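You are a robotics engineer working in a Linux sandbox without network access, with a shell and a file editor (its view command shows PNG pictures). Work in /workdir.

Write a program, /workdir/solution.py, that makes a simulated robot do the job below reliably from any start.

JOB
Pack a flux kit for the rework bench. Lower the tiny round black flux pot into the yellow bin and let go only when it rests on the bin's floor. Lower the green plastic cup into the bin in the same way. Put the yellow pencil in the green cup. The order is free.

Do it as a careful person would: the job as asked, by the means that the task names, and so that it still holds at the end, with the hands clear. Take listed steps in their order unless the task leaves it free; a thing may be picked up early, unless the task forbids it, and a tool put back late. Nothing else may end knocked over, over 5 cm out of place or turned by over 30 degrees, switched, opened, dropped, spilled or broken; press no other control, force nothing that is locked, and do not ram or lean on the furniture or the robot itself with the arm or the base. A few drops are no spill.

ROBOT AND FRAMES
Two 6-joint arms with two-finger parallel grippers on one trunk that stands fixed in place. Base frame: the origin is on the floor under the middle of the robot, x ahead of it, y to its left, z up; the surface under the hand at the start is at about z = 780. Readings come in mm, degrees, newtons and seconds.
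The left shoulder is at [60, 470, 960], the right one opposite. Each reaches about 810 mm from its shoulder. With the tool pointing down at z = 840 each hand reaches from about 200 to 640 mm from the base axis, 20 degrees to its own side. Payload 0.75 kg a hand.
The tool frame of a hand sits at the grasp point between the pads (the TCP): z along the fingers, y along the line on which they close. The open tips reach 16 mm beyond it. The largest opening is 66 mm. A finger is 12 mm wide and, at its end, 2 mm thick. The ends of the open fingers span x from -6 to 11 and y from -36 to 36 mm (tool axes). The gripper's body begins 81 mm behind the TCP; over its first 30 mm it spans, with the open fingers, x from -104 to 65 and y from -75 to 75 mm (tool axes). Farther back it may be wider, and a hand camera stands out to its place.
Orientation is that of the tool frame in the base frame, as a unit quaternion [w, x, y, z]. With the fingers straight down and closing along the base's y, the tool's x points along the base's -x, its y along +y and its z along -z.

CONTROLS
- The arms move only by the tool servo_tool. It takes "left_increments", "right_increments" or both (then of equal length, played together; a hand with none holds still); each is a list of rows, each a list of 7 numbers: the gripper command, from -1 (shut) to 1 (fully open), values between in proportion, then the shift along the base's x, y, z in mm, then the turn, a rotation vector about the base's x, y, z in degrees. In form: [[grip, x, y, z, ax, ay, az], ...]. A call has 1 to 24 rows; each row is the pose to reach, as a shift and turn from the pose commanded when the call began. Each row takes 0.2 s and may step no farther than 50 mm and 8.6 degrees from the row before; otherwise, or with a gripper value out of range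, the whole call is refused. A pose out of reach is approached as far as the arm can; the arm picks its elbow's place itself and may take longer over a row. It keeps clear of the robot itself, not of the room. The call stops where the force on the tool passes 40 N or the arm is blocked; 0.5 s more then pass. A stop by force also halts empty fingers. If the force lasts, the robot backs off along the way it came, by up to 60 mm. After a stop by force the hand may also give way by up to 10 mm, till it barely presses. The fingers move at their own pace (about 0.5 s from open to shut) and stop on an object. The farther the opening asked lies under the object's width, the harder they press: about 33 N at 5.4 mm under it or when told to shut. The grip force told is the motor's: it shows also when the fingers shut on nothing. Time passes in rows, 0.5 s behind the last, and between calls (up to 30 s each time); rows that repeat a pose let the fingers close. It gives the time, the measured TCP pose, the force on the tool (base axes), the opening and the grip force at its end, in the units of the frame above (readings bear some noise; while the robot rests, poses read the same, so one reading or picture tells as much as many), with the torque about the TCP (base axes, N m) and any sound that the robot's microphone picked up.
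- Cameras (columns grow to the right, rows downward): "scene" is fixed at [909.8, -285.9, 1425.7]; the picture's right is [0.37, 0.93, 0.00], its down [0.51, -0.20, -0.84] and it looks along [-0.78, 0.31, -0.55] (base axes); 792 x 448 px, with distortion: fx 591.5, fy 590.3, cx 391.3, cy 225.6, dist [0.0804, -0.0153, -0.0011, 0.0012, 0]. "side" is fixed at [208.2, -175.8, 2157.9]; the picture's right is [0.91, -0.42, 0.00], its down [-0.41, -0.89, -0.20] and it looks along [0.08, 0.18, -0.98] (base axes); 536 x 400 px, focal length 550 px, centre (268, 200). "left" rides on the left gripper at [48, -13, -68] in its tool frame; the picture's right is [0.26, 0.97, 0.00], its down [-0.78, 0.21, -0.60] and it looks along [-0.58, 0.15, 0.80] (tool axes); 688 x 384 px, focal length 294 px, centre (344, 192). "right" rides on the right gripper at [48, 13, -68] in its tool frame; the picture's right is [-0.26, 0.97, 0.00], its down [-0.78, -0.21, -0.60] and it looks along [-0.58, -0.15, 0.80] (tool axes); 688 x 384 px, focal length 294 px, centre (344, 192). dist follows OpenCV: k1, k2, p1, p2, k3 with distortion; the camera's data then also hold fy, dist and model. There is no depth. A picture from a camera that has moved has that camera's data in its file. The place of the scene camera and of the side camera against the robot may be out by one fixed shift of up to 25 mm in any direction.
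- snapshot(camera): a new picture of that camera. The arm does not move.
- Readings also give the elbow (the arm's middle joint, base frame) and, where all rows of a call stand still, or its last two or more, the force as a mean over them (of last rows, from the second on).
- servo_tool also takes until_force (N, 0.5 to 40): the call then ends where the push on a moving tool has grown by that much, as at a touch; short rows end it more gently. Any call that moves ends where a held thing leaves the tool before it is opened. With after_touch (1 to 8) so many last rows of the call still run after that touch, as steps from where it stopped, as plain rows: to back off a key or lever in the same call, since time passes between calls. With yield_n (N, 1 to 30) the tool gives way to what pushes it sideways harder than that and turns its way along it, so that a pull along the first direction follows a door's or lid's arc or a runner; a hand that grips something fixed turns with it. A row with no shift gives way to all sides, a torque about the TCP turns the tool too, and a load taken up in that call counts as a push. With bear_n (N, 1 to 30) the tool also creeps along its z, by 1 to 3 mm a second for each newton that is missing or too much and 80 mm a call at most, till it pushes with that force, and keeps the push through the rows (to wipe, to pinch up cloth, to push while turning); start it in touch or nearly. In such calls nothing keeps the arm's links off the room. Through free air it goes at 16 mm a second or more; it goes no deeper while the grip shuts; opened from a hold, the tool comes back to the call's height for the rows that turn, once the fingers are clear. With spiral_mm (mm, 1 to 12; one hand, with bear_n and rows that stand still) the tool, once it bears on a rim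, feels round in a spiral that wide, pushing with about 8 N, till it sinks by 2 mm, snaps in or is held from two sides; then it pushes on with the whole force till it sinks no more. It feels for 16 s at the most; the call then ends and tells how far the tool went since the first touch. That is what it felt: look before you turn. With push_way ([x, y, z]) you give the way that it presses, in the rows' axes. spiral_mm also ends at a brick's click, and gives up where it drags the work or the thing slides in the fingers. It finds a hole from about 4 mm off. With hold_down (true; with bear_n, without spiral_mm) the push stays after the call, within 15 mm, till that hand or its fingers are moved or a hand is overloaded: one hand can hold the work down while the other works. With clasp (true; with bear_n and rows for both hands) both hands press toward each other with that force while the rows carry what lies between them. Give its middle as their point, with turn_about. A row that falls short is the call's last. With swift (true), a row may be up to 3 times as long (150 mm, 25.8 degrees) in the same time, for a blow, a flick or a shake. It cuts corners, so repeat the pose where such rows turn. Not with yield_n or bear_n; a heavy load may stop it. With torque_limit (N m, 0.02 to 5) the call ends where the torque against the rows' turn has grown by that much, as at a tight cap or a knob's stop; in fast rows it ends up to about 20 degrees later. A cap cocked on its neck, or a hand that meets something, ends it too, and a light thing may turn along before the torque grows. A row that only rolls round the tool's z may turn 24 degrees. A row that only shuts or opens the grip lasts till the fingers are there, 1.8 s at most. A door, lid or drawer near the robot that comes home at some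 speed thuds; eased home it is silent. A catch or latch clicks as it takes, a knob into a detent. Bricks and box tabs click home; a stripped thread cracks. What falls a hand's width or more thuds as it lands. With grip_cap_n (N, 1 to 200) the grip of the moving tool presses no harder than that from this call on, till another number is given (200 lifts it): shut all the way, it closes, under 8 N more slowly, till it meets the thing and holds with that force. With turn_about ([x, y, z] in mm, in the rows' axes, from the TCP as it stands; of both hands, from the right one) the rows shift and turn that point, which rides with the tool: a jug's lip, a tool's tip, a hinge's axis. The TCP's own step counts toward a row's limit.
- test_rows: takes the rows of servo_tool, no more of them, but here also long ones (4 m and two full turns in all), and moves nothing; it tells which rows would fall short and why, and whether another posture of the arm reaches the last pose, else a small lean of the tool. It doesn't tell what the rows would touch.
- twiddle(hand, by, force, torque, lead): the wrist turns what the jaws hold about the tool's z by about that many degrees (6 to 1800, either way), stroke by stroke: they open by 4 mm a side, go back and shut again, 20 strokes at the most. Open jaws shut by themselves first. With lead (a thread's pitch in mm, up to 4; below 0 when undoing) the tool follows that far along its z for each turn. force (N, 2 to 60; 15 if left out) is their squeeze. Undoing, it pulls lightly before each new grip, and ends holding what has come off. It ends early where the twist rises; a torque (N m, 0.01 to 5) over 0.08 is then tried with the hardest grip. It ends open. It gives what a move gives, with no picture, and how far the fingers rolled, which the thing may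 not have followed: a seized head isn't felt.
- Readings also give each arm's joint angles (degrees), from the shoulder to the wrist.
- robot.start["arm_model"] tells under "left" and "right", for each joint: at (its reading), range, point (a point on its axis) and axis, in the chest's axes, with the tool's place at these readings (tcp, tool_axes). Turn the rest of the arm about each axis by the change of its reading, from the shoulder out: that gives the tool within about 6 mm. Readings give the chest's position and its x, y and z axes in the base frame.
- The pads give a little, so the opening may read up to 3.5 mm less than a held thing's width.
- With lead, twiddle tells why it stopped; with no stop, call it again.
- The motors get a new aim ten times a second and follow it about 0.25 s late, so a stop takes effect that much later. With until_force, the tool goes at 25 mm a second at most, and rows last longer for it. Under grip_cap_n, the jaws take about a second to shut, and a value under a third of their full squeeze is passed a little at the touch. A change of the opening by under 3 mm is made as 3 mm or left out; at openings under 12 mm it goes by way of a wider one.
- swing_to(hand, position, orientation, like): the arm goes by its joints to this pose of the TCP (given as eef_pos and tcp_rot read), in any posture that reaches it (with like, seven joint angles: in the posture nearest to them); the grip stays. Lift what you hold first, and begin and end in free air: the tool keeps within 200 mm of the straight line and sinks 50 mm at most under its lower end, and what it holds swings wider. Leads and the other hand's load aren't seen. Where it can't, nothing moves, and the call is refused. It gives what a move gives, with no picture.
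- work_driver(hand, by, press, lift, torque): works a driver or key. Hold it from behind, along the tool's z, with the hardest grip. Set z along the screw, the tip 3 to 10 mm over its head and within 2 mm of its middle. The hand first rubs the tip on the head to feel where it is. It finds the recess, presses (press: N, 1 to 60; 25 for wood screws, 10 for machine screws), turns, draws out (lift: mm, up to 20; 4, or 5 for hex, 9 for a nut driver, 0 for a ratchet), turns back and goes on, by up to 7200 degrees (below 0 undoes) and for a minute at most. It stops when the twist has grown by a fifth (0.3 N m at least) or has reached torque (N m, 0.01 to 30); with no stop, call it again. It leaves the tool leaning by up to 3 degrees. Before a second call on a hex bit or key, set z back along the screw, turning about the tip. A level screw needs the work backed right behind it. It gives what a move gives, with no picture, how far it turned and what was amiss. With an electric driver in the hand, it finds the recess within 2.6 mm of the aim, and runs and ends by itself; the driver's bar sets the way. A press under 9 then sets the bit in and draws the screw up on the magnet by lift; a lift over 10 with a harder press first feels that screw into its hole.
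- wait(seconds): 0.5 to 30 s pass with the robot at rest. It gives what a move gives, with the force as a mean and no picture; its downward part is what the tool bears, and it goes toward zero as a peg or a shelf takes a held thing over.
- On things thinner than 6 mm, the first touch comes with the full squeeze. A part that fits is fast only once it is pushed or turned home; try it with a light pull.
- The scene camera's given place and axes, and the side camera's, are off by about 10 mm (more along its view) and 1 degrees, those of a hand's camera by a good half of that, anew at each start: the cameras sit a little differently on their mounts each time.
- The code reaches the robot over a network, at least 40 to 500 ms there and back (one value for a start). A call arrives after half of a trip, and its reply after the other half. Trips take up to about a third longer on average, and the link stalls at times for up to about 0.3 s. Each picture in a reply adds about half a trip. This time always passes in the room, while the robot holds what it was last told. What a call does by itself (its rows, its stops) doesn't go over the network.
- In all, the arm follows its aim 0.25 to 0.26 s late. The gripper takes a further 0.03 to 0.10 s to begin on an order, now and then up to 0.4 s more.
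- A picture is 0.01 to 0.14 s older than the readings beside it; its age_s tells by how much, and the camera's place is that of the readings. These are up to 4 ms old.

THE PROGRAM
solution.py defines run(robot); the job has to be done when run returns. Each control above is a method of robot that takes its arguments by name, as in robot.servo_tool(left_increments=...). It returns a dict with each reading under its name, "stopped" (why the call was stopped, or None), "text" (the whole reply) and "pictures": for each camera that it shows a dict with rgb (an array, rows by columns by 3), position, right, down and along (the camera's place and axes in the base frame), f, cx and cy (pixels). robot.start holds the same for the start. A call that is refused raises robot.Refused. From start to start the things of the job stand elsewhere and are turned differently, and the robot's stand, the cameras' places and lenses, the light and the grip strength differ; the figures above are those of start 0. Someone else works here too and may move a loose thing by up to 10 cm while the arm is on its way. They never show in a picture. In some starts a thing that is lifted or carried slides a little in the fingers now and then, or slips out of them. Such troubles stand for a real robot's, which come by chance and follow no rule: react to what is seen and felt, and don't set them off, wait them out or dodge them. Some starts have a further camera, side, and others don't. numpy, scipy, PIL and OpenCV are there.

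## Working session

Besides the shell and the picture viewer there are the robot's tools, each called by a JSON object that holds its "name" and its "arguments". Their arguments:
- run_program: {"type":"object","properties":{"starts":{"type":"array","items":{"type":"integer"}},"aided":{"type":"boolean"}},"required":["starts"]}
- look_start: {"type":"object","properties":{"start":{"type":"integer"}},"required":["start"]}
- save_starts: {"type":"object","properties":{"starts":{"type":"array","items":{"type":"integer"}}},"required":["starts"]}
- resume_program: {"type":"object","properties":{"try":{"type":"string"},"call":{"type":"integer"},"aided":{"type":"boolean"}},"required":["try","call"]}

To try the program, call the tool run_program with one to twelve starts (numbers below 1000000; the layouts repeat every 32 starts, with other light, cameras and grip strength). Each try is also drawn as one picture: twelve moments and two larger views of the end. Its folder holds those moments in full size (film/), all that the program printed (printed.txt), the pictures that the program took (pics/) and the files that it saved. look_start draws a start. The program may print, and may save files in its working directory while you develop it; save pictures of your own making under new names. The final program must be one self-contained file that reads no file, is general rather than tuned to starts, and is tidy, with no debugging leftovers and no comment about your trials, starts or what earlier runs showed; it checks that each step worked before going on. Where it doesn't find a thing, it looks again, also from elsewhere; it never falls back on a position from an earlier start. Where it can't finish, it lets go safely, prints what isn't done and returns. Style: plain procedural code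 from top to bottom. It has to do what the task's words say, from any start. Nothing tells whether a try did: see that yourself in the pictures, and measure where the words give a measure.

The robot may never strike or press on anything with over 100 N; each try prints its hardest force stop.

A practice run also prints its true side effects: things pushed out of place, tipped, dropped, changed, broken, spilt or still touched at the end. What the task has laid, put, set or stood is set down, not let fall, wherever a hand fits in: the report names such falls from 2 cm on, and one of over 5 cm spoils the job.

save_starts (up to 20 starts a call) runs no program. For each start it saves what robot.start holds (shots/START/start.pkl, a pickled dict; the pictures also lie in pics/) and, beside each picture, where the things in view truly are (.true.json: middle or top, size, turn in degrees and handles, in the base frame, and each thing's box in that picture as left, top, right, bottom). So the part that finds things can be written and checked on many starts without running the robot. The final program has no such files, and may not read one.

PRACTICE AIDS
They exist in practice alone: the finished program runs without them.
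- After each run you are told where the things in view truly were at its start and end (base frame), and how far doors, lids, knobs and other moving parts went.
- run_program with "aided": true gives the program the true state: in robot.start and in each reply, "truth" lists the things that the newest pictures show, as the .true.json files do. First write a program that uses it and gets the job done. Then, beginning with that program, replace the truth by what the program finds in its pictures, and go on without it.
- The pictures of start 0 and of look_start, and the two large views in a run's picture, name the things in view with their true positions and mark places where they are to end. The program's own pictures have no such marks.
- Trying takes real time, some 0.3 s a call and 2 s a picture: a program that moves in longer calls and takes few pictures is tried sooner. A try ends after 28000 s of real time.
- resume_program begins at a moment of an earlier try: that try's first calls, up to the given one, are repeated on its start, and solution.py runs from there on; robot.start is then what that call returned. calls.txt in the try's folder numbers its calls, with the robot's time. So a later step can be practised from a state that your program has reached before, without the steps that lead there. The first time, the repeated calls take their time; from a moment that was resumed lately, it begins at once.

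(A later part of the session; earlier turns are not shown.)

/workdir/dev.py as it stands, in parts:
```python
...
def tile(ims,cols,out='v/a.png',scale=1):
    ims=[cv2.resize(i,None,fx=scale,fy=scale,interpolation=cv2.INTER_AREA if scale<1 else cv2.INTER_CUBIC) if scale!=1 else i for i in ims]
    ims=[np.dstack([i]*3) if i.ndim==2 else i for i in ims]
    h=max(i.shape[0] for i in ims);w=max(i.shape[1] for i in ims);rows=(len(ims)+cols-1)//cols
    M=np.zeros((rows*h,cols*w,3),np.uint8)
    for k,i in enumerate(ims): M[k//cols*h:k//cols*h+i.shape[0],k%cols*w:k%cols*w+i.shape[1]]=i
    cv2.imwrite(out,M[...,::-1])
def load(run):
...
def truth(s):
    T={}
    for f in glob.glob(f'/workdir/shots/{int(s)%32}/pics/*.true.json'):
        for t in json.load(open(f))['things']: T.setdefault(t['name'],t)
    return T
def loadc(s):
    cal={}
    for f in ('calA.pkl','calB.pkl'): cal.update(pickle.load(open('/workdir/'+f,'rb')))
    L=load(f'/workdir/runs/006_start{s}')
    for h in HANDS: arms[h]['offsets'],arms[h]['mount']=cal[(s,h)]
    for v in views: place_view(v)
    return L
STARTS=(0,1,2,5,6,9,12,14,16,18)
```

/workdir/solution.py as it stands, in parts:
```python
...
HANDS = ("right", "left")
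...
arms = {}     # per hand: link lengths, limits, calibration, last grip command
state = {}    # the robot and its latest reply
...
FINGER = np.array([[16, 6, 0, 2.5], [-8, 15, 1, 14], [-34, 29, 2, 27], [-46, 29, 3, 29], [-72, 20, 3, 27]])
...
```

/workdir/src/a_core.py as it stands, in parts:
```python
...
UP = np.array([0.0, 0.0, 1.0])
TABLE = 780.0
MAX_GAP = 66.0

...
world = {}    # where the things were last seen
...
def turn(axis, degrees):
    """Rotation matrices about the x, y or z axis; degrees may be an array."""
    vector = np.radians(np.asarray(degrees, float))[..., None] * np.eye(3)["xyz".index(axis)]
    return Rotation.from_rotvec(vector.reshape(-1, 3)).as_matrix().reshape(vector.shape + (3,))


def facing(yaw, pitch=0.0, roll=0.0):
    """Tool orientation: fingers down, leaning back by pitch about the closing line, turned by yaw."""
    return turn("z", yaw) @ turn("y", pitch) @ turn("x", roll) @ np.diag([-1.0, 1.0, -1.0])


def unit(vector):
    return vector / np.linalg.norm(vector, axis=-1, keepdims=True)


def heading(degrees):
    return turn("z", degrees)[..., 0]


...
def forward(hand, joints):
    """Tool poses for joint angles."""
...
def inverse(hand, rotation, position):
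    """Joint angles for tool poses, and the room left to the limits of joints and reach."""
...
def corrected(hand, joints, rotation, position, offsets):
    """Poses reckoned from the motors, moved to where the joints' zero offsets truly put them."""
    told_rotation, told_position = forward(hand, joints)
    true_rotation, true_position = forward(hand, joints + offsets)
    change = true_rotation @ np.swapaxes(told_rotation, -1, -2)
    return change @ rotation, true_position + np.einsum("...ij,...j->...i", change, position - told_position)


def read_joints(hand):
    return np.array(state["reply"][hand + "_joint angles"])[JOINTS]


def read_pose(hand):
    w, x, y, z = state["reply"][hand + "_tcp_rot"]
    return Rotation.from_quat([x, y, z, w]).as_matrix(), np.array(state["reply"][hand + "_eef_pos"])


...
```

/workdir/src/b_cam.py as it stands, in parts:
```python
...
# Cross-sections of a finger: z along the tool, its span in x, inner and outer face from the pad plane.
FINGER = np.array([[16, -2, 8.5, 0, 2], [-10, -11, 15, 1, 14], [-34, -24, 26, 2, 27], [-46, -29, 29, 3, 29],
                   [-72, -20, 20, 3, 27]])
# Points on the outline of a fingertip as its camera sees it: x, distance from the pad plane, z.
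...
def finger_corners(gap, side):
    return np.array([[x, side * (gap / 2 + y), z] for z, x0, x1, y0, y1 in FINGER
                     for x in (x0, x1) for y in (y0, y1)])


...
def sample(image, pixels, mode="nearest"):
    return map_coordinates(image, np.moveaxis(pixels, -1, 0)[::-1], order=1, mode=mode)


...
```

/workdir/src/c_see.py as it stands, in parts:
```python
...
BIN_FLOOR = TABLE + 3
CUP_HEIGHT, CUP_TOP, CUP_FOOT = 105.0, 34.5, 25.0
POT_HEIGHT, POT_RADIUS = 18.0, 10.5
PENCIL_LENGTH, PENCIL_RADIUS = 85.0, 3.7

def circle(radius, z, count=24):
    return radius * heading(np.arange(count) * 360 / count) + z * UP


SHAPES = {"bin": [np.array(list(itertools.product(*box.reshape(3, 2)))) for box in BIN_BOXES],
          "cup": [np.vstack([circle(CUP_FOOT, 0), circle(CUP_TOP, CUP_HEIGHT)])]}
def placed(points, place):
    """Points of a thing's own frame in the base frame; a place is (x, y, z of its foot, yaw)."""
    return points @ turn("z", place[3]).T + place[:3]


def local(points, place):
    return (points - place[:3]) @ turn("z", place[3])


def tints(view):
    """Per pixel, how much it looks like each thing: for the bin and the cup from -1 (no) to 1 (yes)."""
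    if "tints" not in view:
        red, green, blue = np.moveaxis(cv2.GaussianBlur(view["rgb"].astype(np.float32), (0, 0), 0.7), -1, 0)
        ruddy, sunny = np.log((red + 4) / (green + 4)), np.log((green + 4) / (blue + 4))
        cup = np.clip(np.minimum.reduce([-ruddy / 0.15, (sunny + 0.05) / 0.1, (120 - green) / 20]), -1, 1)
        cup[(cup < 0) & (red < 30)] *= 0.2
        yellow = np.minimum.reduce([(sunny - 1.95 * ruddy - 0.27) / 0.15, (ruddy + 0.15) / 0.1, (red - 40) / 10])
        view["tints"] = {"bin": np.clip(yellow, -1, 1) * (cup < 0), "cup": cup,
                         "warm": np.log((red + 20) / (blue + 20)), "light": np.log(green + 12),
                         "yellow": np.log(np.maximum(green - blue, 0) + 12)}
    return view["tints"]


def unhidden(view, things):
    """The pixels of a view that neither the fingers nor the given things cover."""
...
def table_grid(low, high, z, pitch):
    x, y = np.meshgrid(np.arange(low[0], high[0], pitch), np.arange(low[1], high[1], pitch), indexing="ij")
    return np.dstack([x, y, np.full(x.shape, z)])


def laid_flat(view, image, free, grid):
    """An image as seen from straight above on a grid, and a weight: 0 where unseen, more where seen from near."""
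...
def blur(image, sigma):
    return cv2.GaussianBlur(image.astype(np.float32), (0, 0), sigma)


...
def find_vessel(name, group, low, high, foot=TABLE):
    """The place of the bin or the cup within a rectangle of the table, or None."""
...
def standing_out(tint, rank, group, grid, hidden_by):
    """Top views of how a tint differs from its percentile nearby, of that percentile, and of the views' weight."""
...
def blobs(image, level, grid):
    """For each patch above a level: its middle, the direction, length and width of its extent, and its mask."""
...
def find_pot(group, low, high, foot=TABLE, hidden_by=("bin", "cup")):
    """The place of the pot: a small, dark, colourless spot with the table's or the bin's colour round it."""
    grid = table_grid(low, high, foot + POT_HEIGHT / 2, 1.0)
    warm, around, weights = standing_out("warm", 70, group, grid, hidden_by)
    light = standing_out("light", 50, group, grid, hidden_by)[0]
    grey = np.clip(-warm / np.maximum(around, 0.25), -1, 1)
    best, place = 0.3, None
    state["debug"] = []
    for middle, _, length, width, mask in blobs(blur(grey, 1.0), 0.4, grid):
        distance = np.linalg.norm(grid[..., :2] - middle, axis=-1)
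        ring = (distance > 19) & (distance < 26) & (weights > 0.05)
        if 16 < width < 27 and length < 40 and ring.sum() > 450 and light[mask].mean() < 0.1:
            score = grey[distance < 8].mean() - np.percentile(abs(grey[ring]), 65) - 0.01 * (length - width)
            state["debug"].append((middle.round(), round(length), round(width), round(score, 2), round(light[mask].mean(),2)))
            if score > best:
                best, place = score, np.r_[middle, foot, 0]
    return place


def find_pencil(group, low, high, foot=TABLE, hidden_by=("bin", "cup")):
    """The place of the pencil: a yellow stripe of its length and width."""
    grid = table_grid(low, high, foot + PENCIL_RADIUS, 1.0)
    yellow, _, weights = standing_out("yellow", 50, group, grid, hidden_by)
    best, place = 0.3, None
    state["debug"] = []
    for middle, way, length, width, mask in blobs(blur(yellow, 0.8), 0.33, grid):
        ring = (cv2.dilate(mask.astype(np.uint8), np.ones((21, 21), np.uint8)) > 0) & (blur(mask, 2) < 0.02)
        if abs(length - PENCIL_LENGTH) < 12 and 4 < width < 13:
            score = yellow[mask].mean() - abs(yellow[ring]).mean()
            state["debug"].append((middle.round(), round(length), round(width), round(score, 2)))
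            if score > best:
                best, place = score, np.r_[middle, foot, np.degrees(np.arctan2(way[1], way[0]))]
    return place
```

View /workdir/v/a.png

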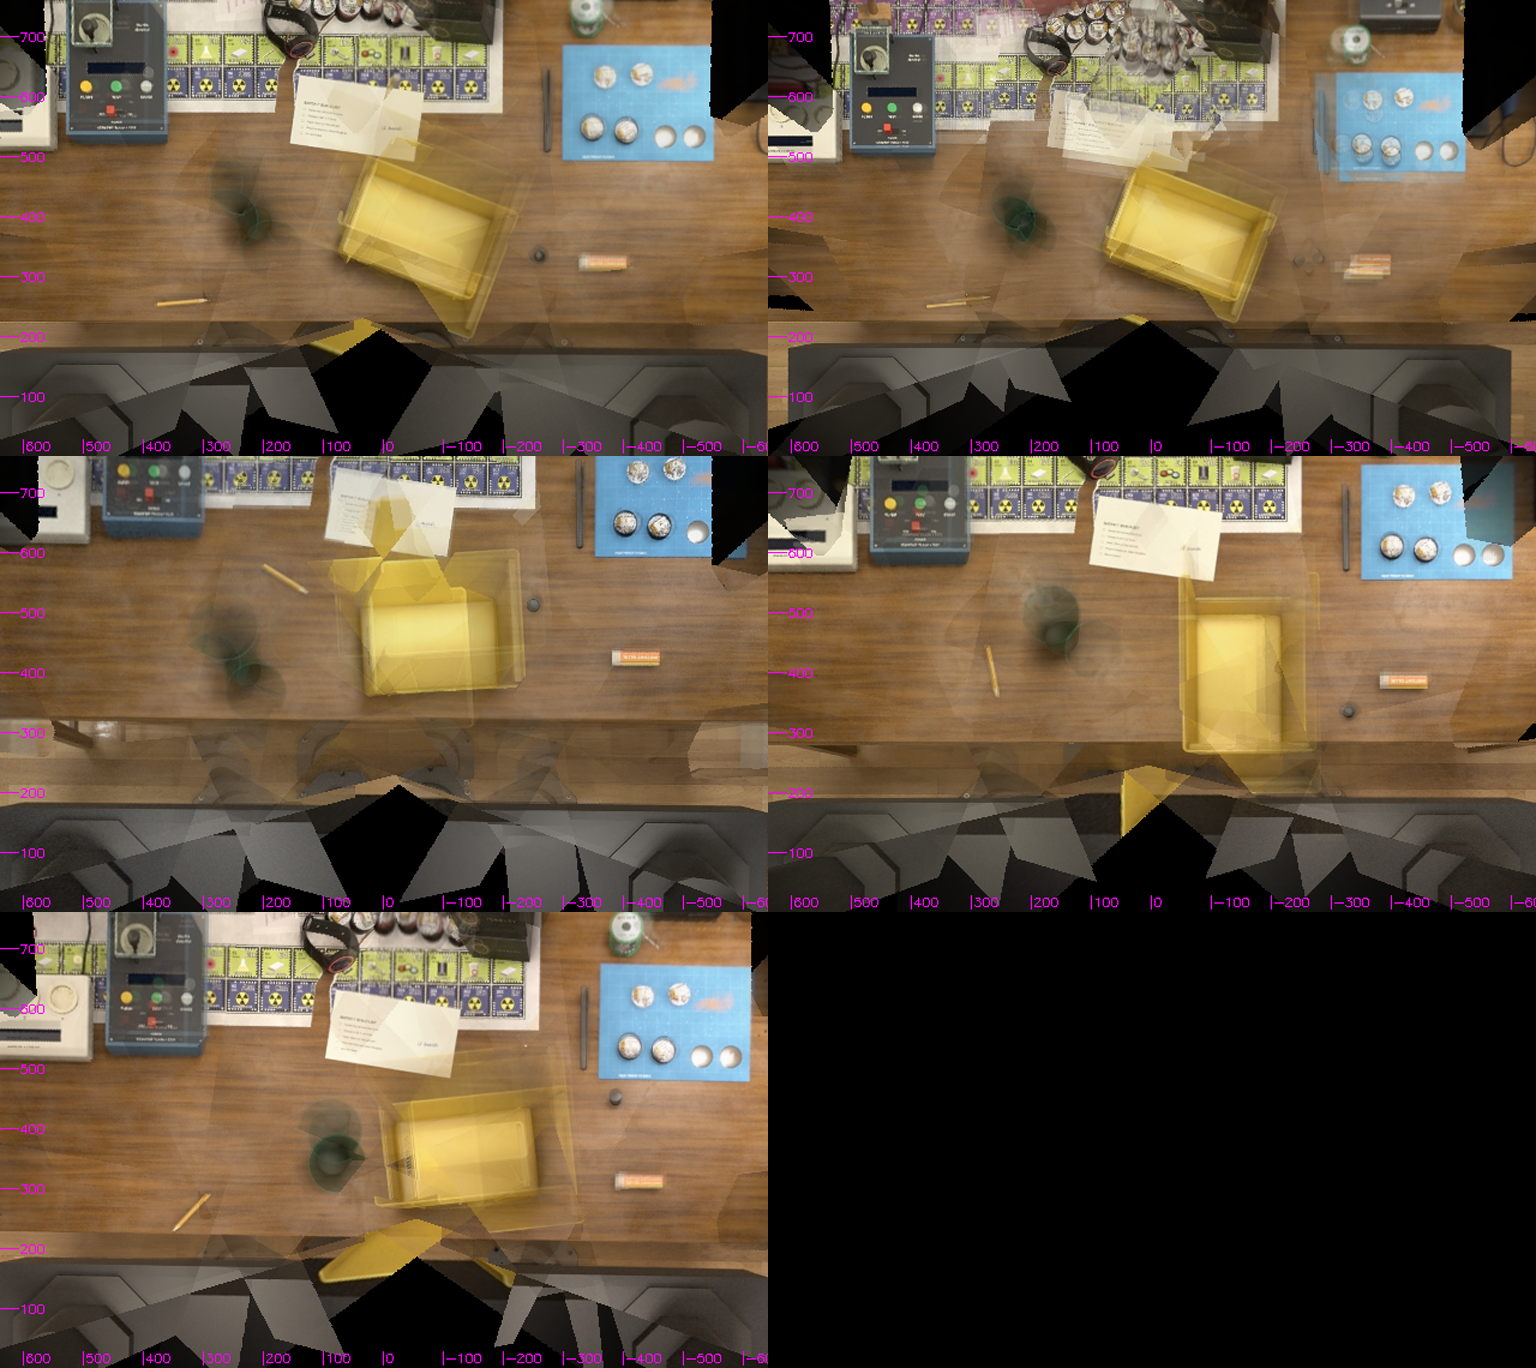

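```bash
cd /workdir && cat > t11.py <<'EOF'
from dev import *
def jac(h,q):
    R,p=forward(h,q);J=np.zeros((6,6))
    for j in range(6):
        R2,p2=forward(h,q+np.eye(6)[j]*0.01)
        J[:3,j]=(p2-p)/1000/np.radians(0.01);J[3:,j]=Rotation.from_matrix(R2@R.T).as_rotvec()/np.radians(0.01)
    return J
def track(run,show=True):
    L=load(run);state['reply']=L[0][2];cmd={h:read_pose(h) for h in HANDS};out=[]
    for k,(name,kw,d) in enumerate(L):
        if name=='servo_tool' and not isinstance(d,str):
            h=[x for x in HANDS if x+'_increments' in kw][0];rows=np.array(kw[h+'_increments'])
            Rs=Rotation.from_rotvec(rows[:,4:],degrees=True).as_matrix()@cmd[h][0];ps=cmd[h][1]+rows[:,1:4]
            Q=np.vstack([inverse(h,*cmd[h])[0],inverse(h,Rs,ps)[0]]);cmd[h]=(Rs[-1],ps[-1])
            state['reply']=d;q=inverse(h,*read_pose(h))[0]
            w=np.r_[d[h+'_contact_force'],d[h+'_ft_torque']];tau=jac(h,q).T@w
            out.append((h,Q,q,tau,read_joints(h)))
            if show: print(k,h[0],'dq',Q[-1]-Q[max(-len(Q),-4)],'e',Q[-1]-q,'tau',tau,'dp',read_pose(h)[1]-ps[-1],d['stopped'])
    return out
if __name__=='__main__':
    np.set_printoptions(precision=1,suppress=True,linewidth=220)
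    track('runs/006_start0')
EOF
python t11.py
```

```text
1 l dq [-25.2  -1.2   0.4  -0.    0.7 -25.1] e [ 0.1 -0.7  0.7 -0.8 -0.5  0.2] tau [ 0.   0.7  1.  -0.1 -0.6  0. ] dp [ 2.8 -1.2  1.1] None
2 r dq [-16.9  -6.2   9.2   0.2   2.6 -16.6] e [ 0.1 -0.   0.8 -0.6 -0.7 -0.3] tau [-0.2  0.3 -3.7  0.4 -2.5  0. ] dp [0.2 2.  4.3] None
5 r dq [  1.2  11.9 -15.  -10.7   1.1 -12.1] e [ 0.9  1.1 -0.1 -1.4 -0.9  0.7] tau [-1.1  0.9  4.6  0.3  2.4  0. ] dp [-5.1 -3.2  6.4] None
8 r dq [  0.3  -6.   10.1   6.5 -10.  -14. ] e [ 0.9 -1.4  2.  -1.  -3.1  0.5] tau [-0.4 -0.1 -4.5 -0.1 -2.6 -0. ] dp [ 0.5 -1.   2.8] None
11 r dq [  2.5  20.1 -34.2  -4.   19.6 -11.2] e [ 0.4 -1.5  3.4 -0.4 -3.7  0.2] tau [-0.4  3.   6.5  0.   4.7  0. ] dp [-1.2 -2.6  5.1] None
14 r dq [ 5.  -0.9  2.5 -0.3 -6.4 20.5] e [ 0.6 -1.5  0.8 -1.3 -1.   1.5] tau [ 0.2 -0.5 -5.7 -0.2 -4.  -0. ] dp [ 1.5 -0.1 -9.2] None
17 r dq [-2.3 -0.7 -3.1  5.2 11.1 11.6] e [-0.  -0.8 -0.8  0.2  0.1  0.6] tau [ 0.3  2.9  1.7 -0.1 -0.6 -0. ] dp [ 0.3 -0.2 -9.8] None
20 r dq [-4.6  2.   1.4  2.8 -8.9  7.5] e [-0.4  1.2 -0.1  0.7 -0.2 -0.3] tau [ 0.2 -2.  -1.2  0.2  0.2 -0. ] dp [-3.  -1.6  8.8] None
23 r dq [  5.6  -6.6  13.9 -11.6   1.1  15.5] e [-0.1 -0.6  0.9  0.4 -0.6  0.5] tau [ 0.5  0.3 -4.6 -0.3 -3.5 -0. ] dp [2.1 1.3 1. ] None
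26 r dq [ -0.7  -6.1   5.5   1.6  -6.4 -15.4] e [ 0.6  0.1  0.9 -1.1 -1.4  1.3] tau [ 0.8 -0.4 -4.5  0.3 -2.4 -0. ] dp [-0.7 -0.7  4.5] None
29 r dq [-25.9   6.8  -8.7   1.9   7.8 -23. ] e [ 1.9  0.3  1.4 -1.3 -2.2  2. ] tau [0.3 0.4 3.6 0.2 1.3 0.1] dp [-5.1  0.7  8.1] None
30 l dq [19.3 11.1 -3.1  2.7  1.1 19.4] e [ 0.5  1.1 -0.3 -0.2 -0.1  0.2] tau [ 0.1  0.1  3.2 -0.4  1.   0. ] dp [-2.3  2.   3. ] None
33 l dq [  1.   12.5 -16.4 -10.4   2.1 -12.4] e [ 0.4  0.6 -0.7 -1.2  0.2 -0. ] tau [-0.9  0.7  3.9  0.4  1.9  0. ] dp [-3.1  0.2 -0.2] None
36 l dq [  0.2  -6.6  10.3   6.4  -9.8 -14.1] e [ 1.  -1.1  0.7 -1.  -1.6  1.1] tau [ 0.2 -0.3 -3.8  0.3 -2.   0. ] dp [-0.4  1.9 -2. ] None
39 l dq [  3.1  23.5 -39.4  -4.8  22.3 -12.3] e [ 0.5 -1.   1.7 -1.1 -1.9 -0.2] tau [-0.1  2.6  5.4  0.2  3.9  0. ] dp [-0.5  0.9  0.2] None
42 l dq [ 4.9 -1.3  3.1 -0.1 -6.9 20.1] e [ 0.4 -1.7  0.2 -0.7 -0.3  0.7] tau [ 0.  -0.8 -5.2 -0.2 -3.5 -0. ] dp [  1.5  -0.7 -14.1] None
45 l dq [-2.2 -0.8 -2.9  5.  10.8 11.9] e [-0.3 -1.1 -0.6  0.8  0.4  0.4] tau [ 0.5  2.3  1.1  0.  -0.8 -0. ] dp [  1.7  -1.8 -11.1] None
48 l dq [-4.6  2.   1.6  2.8 -8.8  7.4] e [-0.2  0.4  0.4  1.  -0.8 -0.3] tau [ 0.4 -1.6 -0.2  0.1  1.  -0.1] dp [-1.2  2.4  4.5] None
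51 l dq [  6.   -6.9  13.8 -11.9   1.   15.8] e [-0.1 -1.2  0.6  0.4 -0.3  0.2] tau [ 0.5  0.  -4.1 -0.2 -3.2 -0. ] dp [ 2.4 -1.7 -3.3] None
54 l dq [ -0.9  -6.    5.3   1.8  -6.2 -15.7] e [-0.  -0.1  0.4 -0.1 -0.8 -0. ] tau [ 0.5 -0.2 -3.5  0.2 -1.7 -0. ] dp [-1.   0.6  0.9] None
57 l dq [-25.6   6.9  -8.8   1.7   7.9 -22.7] e [ 1.6  0.2  0.4 -1.1 -0.5  1.5] tau [ 0.4  0.4  3.6  0.3  1.2 -0. ] dp [-1.6  0.7  2.7] None
```

```bash
cd /workdir && ls runs; grep -l test_rows runs/*/calls.txt; grep -h -i -m3 "short\|posture" runs/*/printed.txt | cut -c1-700 | head; python - <<'EOF'
from dev import *
L=load('runs/006_start0');print(arms['left']);print(L[1][2]['text']);print(L[1][2].keys())
EOF
```

```text
002_start0
003_start0
003_start3
004_start4
005_start0
006_start0
006_start1
006_start12
006_start14
006_start16
006_start18
006_start2
006_start5
006_start6
006_start9
{'sign': -1.0, 'shoulder': array([ 60., 470., 960.]), 'upper': np.float64(305.8876591168725), 'bend': np.float64(11.228518787991383), 'fore': np.float64(299.98788308863413), 'hand': np.float64(199.8094342117008), 'limits': array([[-175.,  175.],
       [-104.,   70.],
       [   2.,  178.],
       [-175.,  175.],
       [-105.,  126.],
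       [-175.,  175.]]), 'offsets': array([0., 0., 0., 0., 0., 0.]), 'mount': array([0., 0., 0., 0., 0., 0.]), 'grip': 1.0}
time: 3.3
left_eef_pos: [232.8, 558.8, 1101.1]
left_tcp_rot: [-0.001, 0.002, 1.0, -0.008]
left_contact_force: [0.8, 0.1, -5.1]
left_ft_torque: [0.28, -0.31, 0.02]
left_finger_gap: 65.9
left_grasp_force: 0.2
left_joint angles: [-27.9, -30.2, 0.0, 110.4, 0.7, 100.4, -28.0]
left_elbow: [-28.1, 423.1, 1249.0]
right_eef_pos: [285.1, -52.1, 1090.0]
right_tcp_rot: [-0.003, 0.0, 1.0, -0.006]
right_contact_force: [2.7, 6.9, 2.9]
right_ft_torque: [-0.16, -0.03, -0.01]
right_finger_gap: 65.9
right_grasp_force: 0.1
right_joint angles: [61.6, 27.6, 0.0, 44.7, 0.1, 108.5, 61.6]
right_elbow: [151.0, -301.0, 1198.0]
left joints allow a turn about the tool's z of: [140.0, -200.0]
chest position: [-0.1, 0.0, 960.2]
chest axes: [[1.0, 0.0, 0.0], [0.0, 1.0, 0.0], [0.0, 0.0, 1.0]]
dict_keys(['stopped', 'text', 'time', 'left_eef_pos', 'left_tcp_rot', 'left_contact_force', 'left_ft_torque', 'left_finger_gap', 'left_grasp_force', 'left_joint angles', 'left_elbow', 'right_eef_pos', 'right_tcp_rot', 'right_contact_force', 'right_ft_torque', 'right_finger_gap', 'right_grasp_force', 'right_joint angles', 'right_elbow', "left joints allow a turn about the tool's z of", 'chest position', 'chest axes', 'pictures'])
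```

```bash
cd /workdir && python - <<'EOF'
s=open('src/b_cam.py').read()
s=s.replace('''FINGER = np.array([[16, -2, 8.5, 0, 2], [-10, -11, 15, 1, 14], [-34, -24, 26, 2, 27], [-46, -29, 29, 3, 29],
                   [-72, -20, 20, 3, 27]])''','''FINGER = np.array([[16, -2, 8.5, 0, 2], [10, -4, 10, 0, 4], [3, -6.5, 11.5, 0.5, 7], [-3, -8.5, 13, 1, 9.5],
                   [-10, -11, 15, 1, 13], [-18, -15, 18, 1, 18], [-26, -20, 22, 2, 23], [-34, -24, 26, 2, 27],
                   [-46, -29, 29, 3, 29], [-60, -25, 25, 3, 28], [-72, -20, 20, 3, 27]])''')
open('src/b_cam.py','w').write(s)
EOF
cat > t12.py <<'EOF'
from dev import *
def prism(d,dz): return np.where((d<0)&(dz<0),np.maximum(d,dz),np.hypot(np.maximum(d,0),np.maximum(dz,0)))
F=np.vstack([finger_corners(14,s) for s in (-1,1)])
for L in (76,69):
  for th in (30,35,40,45,50,-30,-35,-40):
    Rp=facing(0,-th) if th>0 else facing(180,-th)
    low=(F@Rp.T)[:,2].min()
    # grasp point: on pencil axis, 3.5 above lowest, centred in the pad
    tips=np.array([[-2,0,16],[8.5,0,16]])@Rp.T;c=tips[np.argmin(tips[:,2])]
    G=Rp.T@(c+[0,0,4.0]);d=Rp.T@[1,0,0]
    res=[]
    for drop in (0,4,8,12):
        best=(-99,)
        for b in range(4,34,2):
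            R=turn('y',90-b)@Rp
            for h in range(-6,24,2):
                g=np.array([-h,0,3+2+drop+L*np.cos(np.radians(b))]);P=(F-G)@R.T+g
                e=g+L*R@d
                r=np.hypot(P[:,0],P[:,1]);cl=prism(23+9.5*P[:,2]/105-r,P[:,2]-105).min()
                cl2=23+9.5*e[2]/105-abs(e[0])-3.5
                best=max(best,(round(min(cl,cl2),1),b,h))
        res.append(best)
    print(L,th,[tuple(map(float,r)) for r in res])
EOF
python t12.py
```

```text
76 30 [(-8.8, 32.0, 22.0), (-4.8, 32.0, 22.0), (-3.8, 32.0, 22.0), (-2.0, 32.0, 22.0)]
76 35 [(-4.3, 32.0, 22.0), (-2.7, 32.0, 22.0), (-2.1, 32.0, 22.0), (1.9, 32.0, 22.0)]
76 40 [(-1.9, 30.0, 22.0), (-1.1, 32.0, 22.0), (1.5, 30.0, 22.0), (5.2, 28.0, 20.0)]
76 45 [(-0.9, 30.0, 22.0), (1.1, 28.0, 20.0), (4.8, 26.0, 18.0), (5.8, 24.0, 18.0)]
76 50 [(0.4, 28.0, 18.0), (4.3, 24.0, 16.0), (5.7, 22.0, 18.0), (7.7, 22.0, 16.0)]
76 -30 [(-6.7, 32.0, 22.0), (-2.7, 32.0, 22.0), (-1.6, 32.0, 22.0), (0.2, 30.0, 22.0)]
76 -35 [(-2.6, 32.0, 22.0), (-0.6, 32.0, 22.0), (-0.2, 28.0, 22.0), (3.8, 28.0, 20.0)]
76 -40 [(-0.3, 30.0, 22.0), (0.0, 30.0, 22.0), (3.2, 26.0, 20.0), (5.7, 26.0, 18.0)]
69 30 [(-12.1, 32.0, 22.0), (-10.7, 32.0, 22.0), (-6.7, 32.0, 22.0), (-4.0, 32.0, 22.0)]
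69 35 [(-10.1, 32.0, 22.0), (-6.3, 32.0, 22.0), (-2.8, 32.0, 22.0), (-2.5, 32.0, 22.0)]
69 40 [(-6.1, 32.0, 22.0), (-2.4, 30.0, 22.0), (-1.3, 32.0, 22.0), (-0.5, 32.0, 22.0)]
69 45 [(-2.2, 32.0, 18.0), (-1.5, 26.0, 22.0), (-0.3, 30.0, 22.0), (2.9, 30.0, 18.0)]
69 50 [(-1.8, 20.0, 22.0), (-0.5, 24.0, 22.0), (2.2, 28.0, 16.0), (4.7, 20.0, 18.0)]
69 -30 [(-9.6, 32.0, 22.0), (-8.6, 32.0, 22.0), (-4.6, 32.0, 22.0), (-1.8, 32.0, 22.0)]
69 -35 [(-7.7, 32.0, 22.0), (-4.5, 32.0, 22.0), (-0.8, 32.0, 22.0), (-0.4, 32.0, 22.0)]
69 -40 [(-4.7, 32.0, 20.0), (-1.1, 28.0, 22.0), (-0.1, 30.0, 22.0), (1.0, 30.0, 20.0)]
```

```bash
cd /workdir && python - <<'EOF'
s=open('src/c_see.py').read()
s=s.replace('''        view["tints"] = {"bin": np.clip(yellow, -1, 1) * (cup < 0), "cup": cup,''','''        wood = np.minimum((ruddy - 0.11) / 0.08, (0.33 - abs(sunny - 1.95 * ruddy + 0.03)) / 0.1)
        view["tints"] = {"bin": np.clip(yellow, -1, 1) * (cup < 0), "cup": cup,
                         "wood": np.clip(np.minimum(wood, (red - 35) / 10), -1, 1),''')
a=s.index('def find_pencil')
s=s[:a]+'''def find_pencil(group, low, high, foot=TABLE, hidden_by=("bin", "cup")):
    """The place of the pencil, a light yellow stripe of its size; the yaw leads from its blunt end to its point."""
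    grid = table_grid(low, high, foot + PENCIL_RADIUS, 1.0)
    yellow = standing_out("yellow", 50, group, grid, hidden_by)[0]
    light = standing_out("light", 50, group, grid, hidden_by)[0]
    best, place = 0.3, None
    state["debug"] = []
    for middle, way, length, width, mask in blobs(blur(yellow, 0.8), 0.33, grid):
        ring = (cv2.dilate(mask.astype(np.uint8), np.ones((21, 21), np.uint8)) > 0) & (blur(mask, 2) < 0.02)
        if abs(length - PENCIL_LENGTH) < 12 and 4 < width < 13 and light[mask].mean() > 0.15:
            score = yellow[mask].mean() - abs(yellow[ring]).mean()
            along = (grid[mask][:, :2] - middle) @ way
            ends = [yellow[mask][sign * along > length / 2 - 8].sum() for sign in (1, -1)]
            way = way if ends[0] < ends[1] else -way
            state["debug"].append((middle.round(), round(length), round(width), round(score, 2), round(min(ends)/max(ends),2)))
            if score > best:
                best, place = score, np.r_[middle, foot, np.degrees(np.arctan2(way[1], way[0]))]
    return place


def map_clutter(group):
    """Distances over the table from whatever else lies on it; the wider such a thing, the higher it is taken to be."""
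    grid = table_grid(*MAP, TABLE, 4.0)
    total = 0.0
    for view in group:
        flat, weight = laid_flat(view, tints(view)["wood"], unhidden(view, ("bin", "cup")), grid)
        total = total + (flat + 0.3) * weight
    other = total < 0
    for name, reach in (("pot", (22, 22)), ("pencil", (55, 14))):
        if name in world:
            other &= (abs(local(grid, world[name])[..., :2]) > reach).any(-1)
    other = cv2.morphologyEx(other.astype(np.uint8), cv2.MORPH_OPEN, np.ones((2, 2), np.uint8))
    state["clutter"] = []
    for height, core in ((22, 1), (62, 9)):
        mask = cv2.erode(other, np.ones((core, core), np.uint8))
        outside, inside = (cv2.distanceTransform(part, cv2.DIST_L2, 5) for part in (1 - mask, mask))
        state["clutter"].append((TABLE + height, 4 * np.clip(outside - inside, -50, 50)))
'''
s=s.replace('PENCIL_LENGTH, PENCIL_RADIUS = 85.0, 3.7','PENCIL_LENGTH, PENCIL_RADIUS = 83.0, 3.7\nMAP = np.array([[150.0, -640.0], [760.0, 640.0]])     # the part of the table that the hands work over')
s=s.replace('''            score = grey[distance < 8].mean() - np.percentile(abs(grey[ring]), 65) - 0.01 * (length - width)
''','''            score = (grey[distance < 8].mean() - np.percentile(abs(grey[ring]), 65) - 0.01 * (length - width)
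                     - 3 * max(0.4 - around[ring].mean(), 0))
''')
s=s.replace('round(light[mask].mean(),2)))','round(light[mask].mean(),2), round(around[ring].mean(),2)))')
open('src/c_see.py','w').write(s)
EOF
cat > src/d_plan.py <<'EOF'


# ---------------------------------------------------------------- choosing poses

SAFE = TABLE + 160        # whatever stays above this clears all things on the near part of the table
PAD_X = 3.2               # middle of the pads along the tool's x
# Boxes of the gripper's body in the tool frame: rail, its top plate, motor, camera housing and its lower corner.
BODY = [(-17, 17, -75, 75, -97, -70), (-30, 30, -35, 35, -97, -90), (-40, 12, -16, 16, -130, -84),
        (-113, -62, -22, 22, -137, -113), (-108, -92, -22, 22, -113, -94)]


def hand_points(hand, gap):
    """Points on the fingers, and points on the rest of the hand, in the tool frame."""
    body = [np.array(list(itertools.product(*(np.linspace(a, b, int((b - a) / 30) + 2)
                                              for a, b in np.reshape(box, (3, 2)))))) for box in BODY]
    ball = unit(np.array([p for p in itertools.product((-1.0, 0, 1), repeat=3) if any(p)]))
    body.append([53, 14 if hand == "right" else -14, -77] + 14 * ball)
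    body += [circle(42, z, 10) for z in (-130, -170, -210, -240)]
    return np.vstack([finger_corners(gap, side) for side in (-1, 1)]), np.vstack(body)


def beside_or_above(sideways, upward):
    """Distance from an upright prism, given the distances from its outline and from its top."""
    return np.hypot(np.maximum(sideways, 0), np.maximum(upward, 0)) + np.minimum(np.maximum(sideways, upward), 0)


def clearance(points, into=None, around=()):
    """Distance of points from the robot's stand, the clutter and the things that they are to go around or into.
    All of these count as solid from their top down, so the way straight up from a clear point is clear too."""
    x, y, z = np.moveaxis(points, -1, 0)
    gaps = [beside_or_above(x - 195, z - 860), beside_or_above(np.hypot(x - 60, abs(y) - 470) - 100, z - 1020)]
    if into != "bin":
        cells = ((points[..., :2] - MAP[0]) / 4)[..., ::-1]
        gaps += [beside_or_above(sample(image, cells), z - top) for top, image in state["clutter"]]
    for name in {into, *around} & set(world):
        u, v, w = np.moveaxis(local(points, world[name]), -1, 0)
        if name == "bin":
            sideways = (np.minimum.reduce([70 - abs(u), v + 112, 100 - v]) if name == into
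                        else beside_or_above(abs(u) - 75, abs(v) - 118))
            gaps.append(beside_or_above(sideways, w - 125))
        elif name == "cup":
            inner = np.interp(w, [0, CUP_HEIGHT], [CUP_FOOT, CUP_TOP]) - 2
            gaps.append(beside_or_above(inner - np.hypot(u, v) if name == into else np.hypot(u, v) - CUP_TOP,
                                        w - CUP_HEIGHT))
        else:
            gaps.append(beside_or_above(np.hypot(u, v) - POT_RADIUS, w - POT_HEIGHT))
    return np.minimum.reduce(gaps)


def raised(rotations, positions, points):
    """Poses lifted as far as needed for the given tool-frame points to stay above the safe height."""
    lowest = positions[..., 2] + (rotations[..., 2, :] @ points.T).min(-1)
    return positions + np.maximum(SAFE - lowest, 0)[..., None] * UP


def rate_poses(hand, rotations, positions, gap, load=NOTHING, wanted=18.0, **obstacles):
    """Scores poses by their clearance, up to the wanted one, and by the arm's room to its limits.
    Poses that touch something, or that the arm can't reach from above, score minus infinity."""
    fingers, body = hand_points(hand, gap)
    points = np.vstack([body, fingers, load])
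    room = np.minimum(inverse(hand, rotations, positions)[1],
                      inverse(hand, rotations, raised(rotations, positions, points))[1] + 4)
    scores = np.full(len(room), -np.inf)
    fit = np.flatnonzero(room > 5)
    for some in np.array_split(fit, len(fit) // 1000 + 1):
        spots = positions[some, None] + points @ np.swapaxes(rotations[some], 1, 2)
        free = np.minimum(clearance(spots, **obstacles).min(1), 2 * (spots[:, :len(body), 2].min(1) - TABLE - 4))
        scores[some] = np.where(free > 0.2 * wanted, 20 * np.minimum(free / wanted, 1) + 0.01 * free
                                + 0.5 * np.minimum(room[some], 14) + 0.02 * room[some], -np.inf)
    return scores


def combinations(*ranges):
    return [axis.ravel() for axis in np.meshgrid(*ranges, indexing="ij")]


def best_of(hand, rotations, positions, scores):
    """The best of the scored poses as (score, rotation, position), leaving out those that proved to be blocked."""
    for blocked_hand, rotation, position in state["blocked"]:
        alike = (np.linalg.norm(positions - position, axis=1) < 25) & ((rotations * rotation).sum((1, 2)) > 2.9)
        scores = np.where(alike & (blocked_hand == hand), -np.inf, scores)
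    best = scores.argmax()
    return scores[best], rotations[best], positions[best]


def pinch_point(rotations, height, tip_gap):
    """The point on the pads' middle line that is at a height over the table when the tips are tip_gap over it."""
    up = rotations[..., 2, :]
    corner = np.minimum(up[..., 0] * FINGER[0, 1], up[..., 0] * FINGER[0, 2]) + up[..., 2] * FINGER[0, 0]
    depth = (corner + height - tip_gap - up[..., 0] * PAD_X) / up[..., 2]
    return np.stack([np.full(depth.shape, PAD_X), np.zeros(depth.shape), depth], -1)


def tcp_for(rotations, point, target):
    """Where the TCP has to be for a point of the tool frame to lie on a target."""
    return target - np.einsum("...ij,...j->...i", rotations, np.broadcast_to(point, rotations.shape[:-1]))


def plan_pot_pick(hand, pitch):
    rotations = facing(np.arange(0, 360, 5), pitch)
    positions = tcp_for(rotations, pinch_point(rotations, 10, 2), world["pot"][:3] + 10 * UP)
    obstacles = {"into": "bin", "around": ("cup",)} if in_bin("pot") else {"around": ("bin", "cup")}
    return best_of(hand, rotations, positions, rate_poses(hand, rotations, positions, 48, **obstacles))


def plan_pot_set(hand, pitch):
    """Where to set the pot down: as far as there is room from the end of the bin that the cup will come to."""
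    yaw, u, v = combinations(np.arange(0, 360, 10), np.arange(-48, 49, 4.0), np.arange(-36, 25, 10.0))
    rotations = facing(world["bin"][3] + yaw, pitch)
    spots = placed(np.c_[u, v, np.full(len(u), BIN_FLOOR - TABLE + 10)], world["bin"])
    positions = tcp_for(rotations, pinch_point(rotations, 10, 2), spots)
    scores = rate_poses(hand, rotations, positions, 40, into="bin", around=("cup",) if in_bin("cup") else ())
    return best_of(hand, rotations, positions, scores + 0.02 * np.linalg.norm(spots - arms["left"]["shoulder"], axis=1))


def plan_pencil_pick(hand):
    """A grip near one end with the hand leaning along the pencil, so that it can be stood nearly upright.
    The more the hand leans, and the nearer the end it holds, the deeper the pencil reaches into the cup."""
    point_end, pitch = combinations([0, 1], [-50, -45, -40, -35, -30, 30, 35, 40])
    way = world["pencil"][3] + 180 * point_end
    rotations = facing(way + 180 * (pitch > 0), pitch)
    spots = world["pencil"][:3] + PENCIL_RADIUS * UP - heading(way) * (PENCIL_LENGTH / 2 - 9 - 3 * point_end)[:, None]
    corner = np.where(pitch[:, None] < 0, FINGER[0, [2, 3, 0]], FINGER[0, [1, 3, 0]])
    positions = tcp_for(rotations, corner, spots - PENCIL_RADIUS * UP)
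    scores = rate_poses(hand, rotations, positions, 34, wanted=14, around=("bin", "cup"))
    return best_of(hand, rotations, positions, scores + 0.4 * abs(pitch) - 3 * point_end - 20)


def plan_pencil_set(hand, ends):
    """A pose that stands the pencil, whose ends are given in the tool frame, as deep in the cup as the fingers fit."""
    yaw, lean, aside, drop = combinations(np.arange(0, 360, 15), [12, 16, 20, 24, 28], [10, 14, 18, 22],
                                          np.arange(2, 30, 3.0))
    way = unit(ends[1] - ends[0])
    side = np.sign(-way[0])
    rotations = facing(yaw, np.degrees(np.arctan2(-way[0], way[2])) - side * lean)
    spots = (world["cup"][:3] + heading(yaw) * (side * (np.linalg.norm(ends[1] - ends[0]) * np.sin(np.radians(lean))
                                                         - aside))[:, None] + (CUP_FLOOR + drop)[:, None] * UP)
    positions = tcp_for(rotations, ends[1], spots)
    load = np.vstack([ends[1] + circle(PENCIL_RADIUS, 0, 6), ends[0] + circle(PENCIL_RADIUS, 0, 6)])
    scores = rate_poses(hand, rotations, positions, 14, load, wanted=6, into="cup", around=("bin",) * (not in_bin("cup")))
    return best_of(hand, rotations, positions, scores - 0.8 * drop)


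def rim_pinch(yaw, pitch, side, feet):
    """Poses that pinch the wall of a cup standing at the given feet, square to the wall and just under its rim."""
    slope = np.degrees(np.arctan2(CUP_TOP - CUP_FOOT, CUP_HEIGHT))
    rotations = turn("z", yaw) @ turn("x", -side * slope) @ facing(0, pitch)
    spots = feet + heading(yaw + 90) * side * (CUP_TOP - 2) + (CUP_HEIGHT - 10) * UP
    return rotations, tcp_for(rotations, pinch_point(rotations, 12, 0), spots)


def cup_in_hand(pitch, side):
    rotation, position = rim_pinch(0.0, pitch, side, np.zeros(3))
    return (SHAPES["cup"][0] - position) @ rotation


def plan_cup_pick(hand, pitch, side):
    rotations, positions = rim_pinch(np.arange(0, 360, 10), pitch, side, world["cup"][:3])
    obstacles = {"into": "bin"} if in_bin("cup") else {"around": ("bin",)}
    scores = rate_poses(hand, rotations, positions, 36, cup_in_hand(pitch, side)[:1] * 0, **obstacles)
    return best_of(hand, rotations, positions, scores)


def plan_cup_set(hand, pitch, side):
    yaw, u, v = combinations(np.arange(0, 360, 15), np.arange(-20, 21, 10.0), np.arange(-60, 51, 10.0))
    rotations, positions = rim_pinch(yaw, pitch, side, placed(np.c_[u, v, np.full(len(u), BIN_FLOOR - TABLE)],
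                                                              world["bin"]))
    scores = rate_poses(hand, rotations, positions, 26, cup_in_hand(pitch, side), wanted=24, into="bin",
                        around=("pot",) if in_bin("pot") else ())
    if in_bin("pot"):
        scores[np.hypot(*(np.c_[u, v] - local(world["pot"][:3], world["bin"])[:2]).T) < CUP_FOOT + POT_RADIUS] = -np.inf
    return best_of(hand, rotations, positions, scores)


def in_bin(name):
    return name in world and "bin" in world and (abs(local(world[name][:3], world["bin"])[:2]) < (70, 112)).all()
EOF
sed -i 's/^MAX_GAP = 66.0/MAX_GAP = 66.0\nNOTHING = np.zeros((0, 3))/' src/a_core.py
sed -i 's/^CUP_HEIGHT, CUP_TOP, CUP_FOOT = 105.0, 34.5, 25.0/CUP_HEIGHT, CUP_TOP, CUP_FOOT, CUP_FLOOR = 105.0, 34.5, 25.0, 3.0/' src/c_see.py
cat > t12.py <<'EOF'
from dev import *
LOW,HIGH=(180,-540),(640,540)
out=[]
for s in STARTS:
    loadc(s);T=truth(s)
    world['bin']=find_vessel('bin',views,LOW,HIGH);world['cup']=find_vessel('cup',views,LOW,HIGH)
    world['pot']=find_pot(views,LOW,HIGH);print(s,state['debug']);world['pencil']=find_pencil(views,LOW,HIGH);print('  ',state['debug'],round(world['pencil'][3]-T['pencil']['yaw'])%360)
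    map_clutter(views)
    pickle.dump((dict(world),state['clutter']),open(f'w{s}.pkl','wb'))
    out.append((np.dstack([state['clutter'][0][1]<0,state['clutter'][1][1]<0,state['clutter'][1][1]<-999])*200+30).astype(np.uint8)[::-1,::-1])
tile(out,4)
EOF
python t12.py | sed 's/np.float[0-9]*//g; s/array//g'
```

```text
0 [(([ 333., -260.]), 22, 19, (0.59), (-0.36), (0.7))]
   [(([255., 336.]), 82, 8, (0.54), (0.44))] 0
1 [(([ 505., -414.]), 23, 20, (0.66), (-0.42), (0.53))]
   [(([360., 287.]), 83, 8, (0.54), (0.41))] 359
2 [(([ 335., -244.]), 23, 21, (0.75), (-0.47), (0.59))]
   [(([381., 254.]), 77, 9, (0.54), (0.67))] 0
5 [(([ 188., -196.]), 31, 24, (0.44), (-0.06), (0.68)), (([ 447., -388.]), 20, 18, (0.57), (-0.26), (0.62))]
   [(([259., 319.]), 82, 9, (0.57), (0.42))] 359
6 [(([ 316., -251.]), 23, 22, (0.68), (-0.25), (0.57))]
   [(([249., 331.]), 82, 9, (0.59), (0.4))] 1
9 [(([ 331., -319.]), 22, 21, (0.87), (-0.26), (0.54))]
   [(([320., 220.]), 82, 9, (0.57), (0.42))] 0
12 [(([ 333., -329.]), 22, 19, (0.63), (-0.35), (0.71))]
   [(([400., 265.]), 82, 8, (0.53), (0.49))] 0
14 [(([ 465., -168.]), 23, 22, (0.82), (-0.44), (0.62))]
   [(([420., 385.]), 80, 10, (0.53), (0.43))] 1
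16 [(([ 317., -283.]), 19, 19, (0.64), (-0.42), (0.72))]
   [(([404., 226.]), 82, 9, (0.53), (0.45))] 0
18 [(([ 510., -251.]), 24, 19, (0.75), (-0.4), (0.65))]
   [(([555., 169.]), 75, 10, (0.5), (0.72))] 0
```

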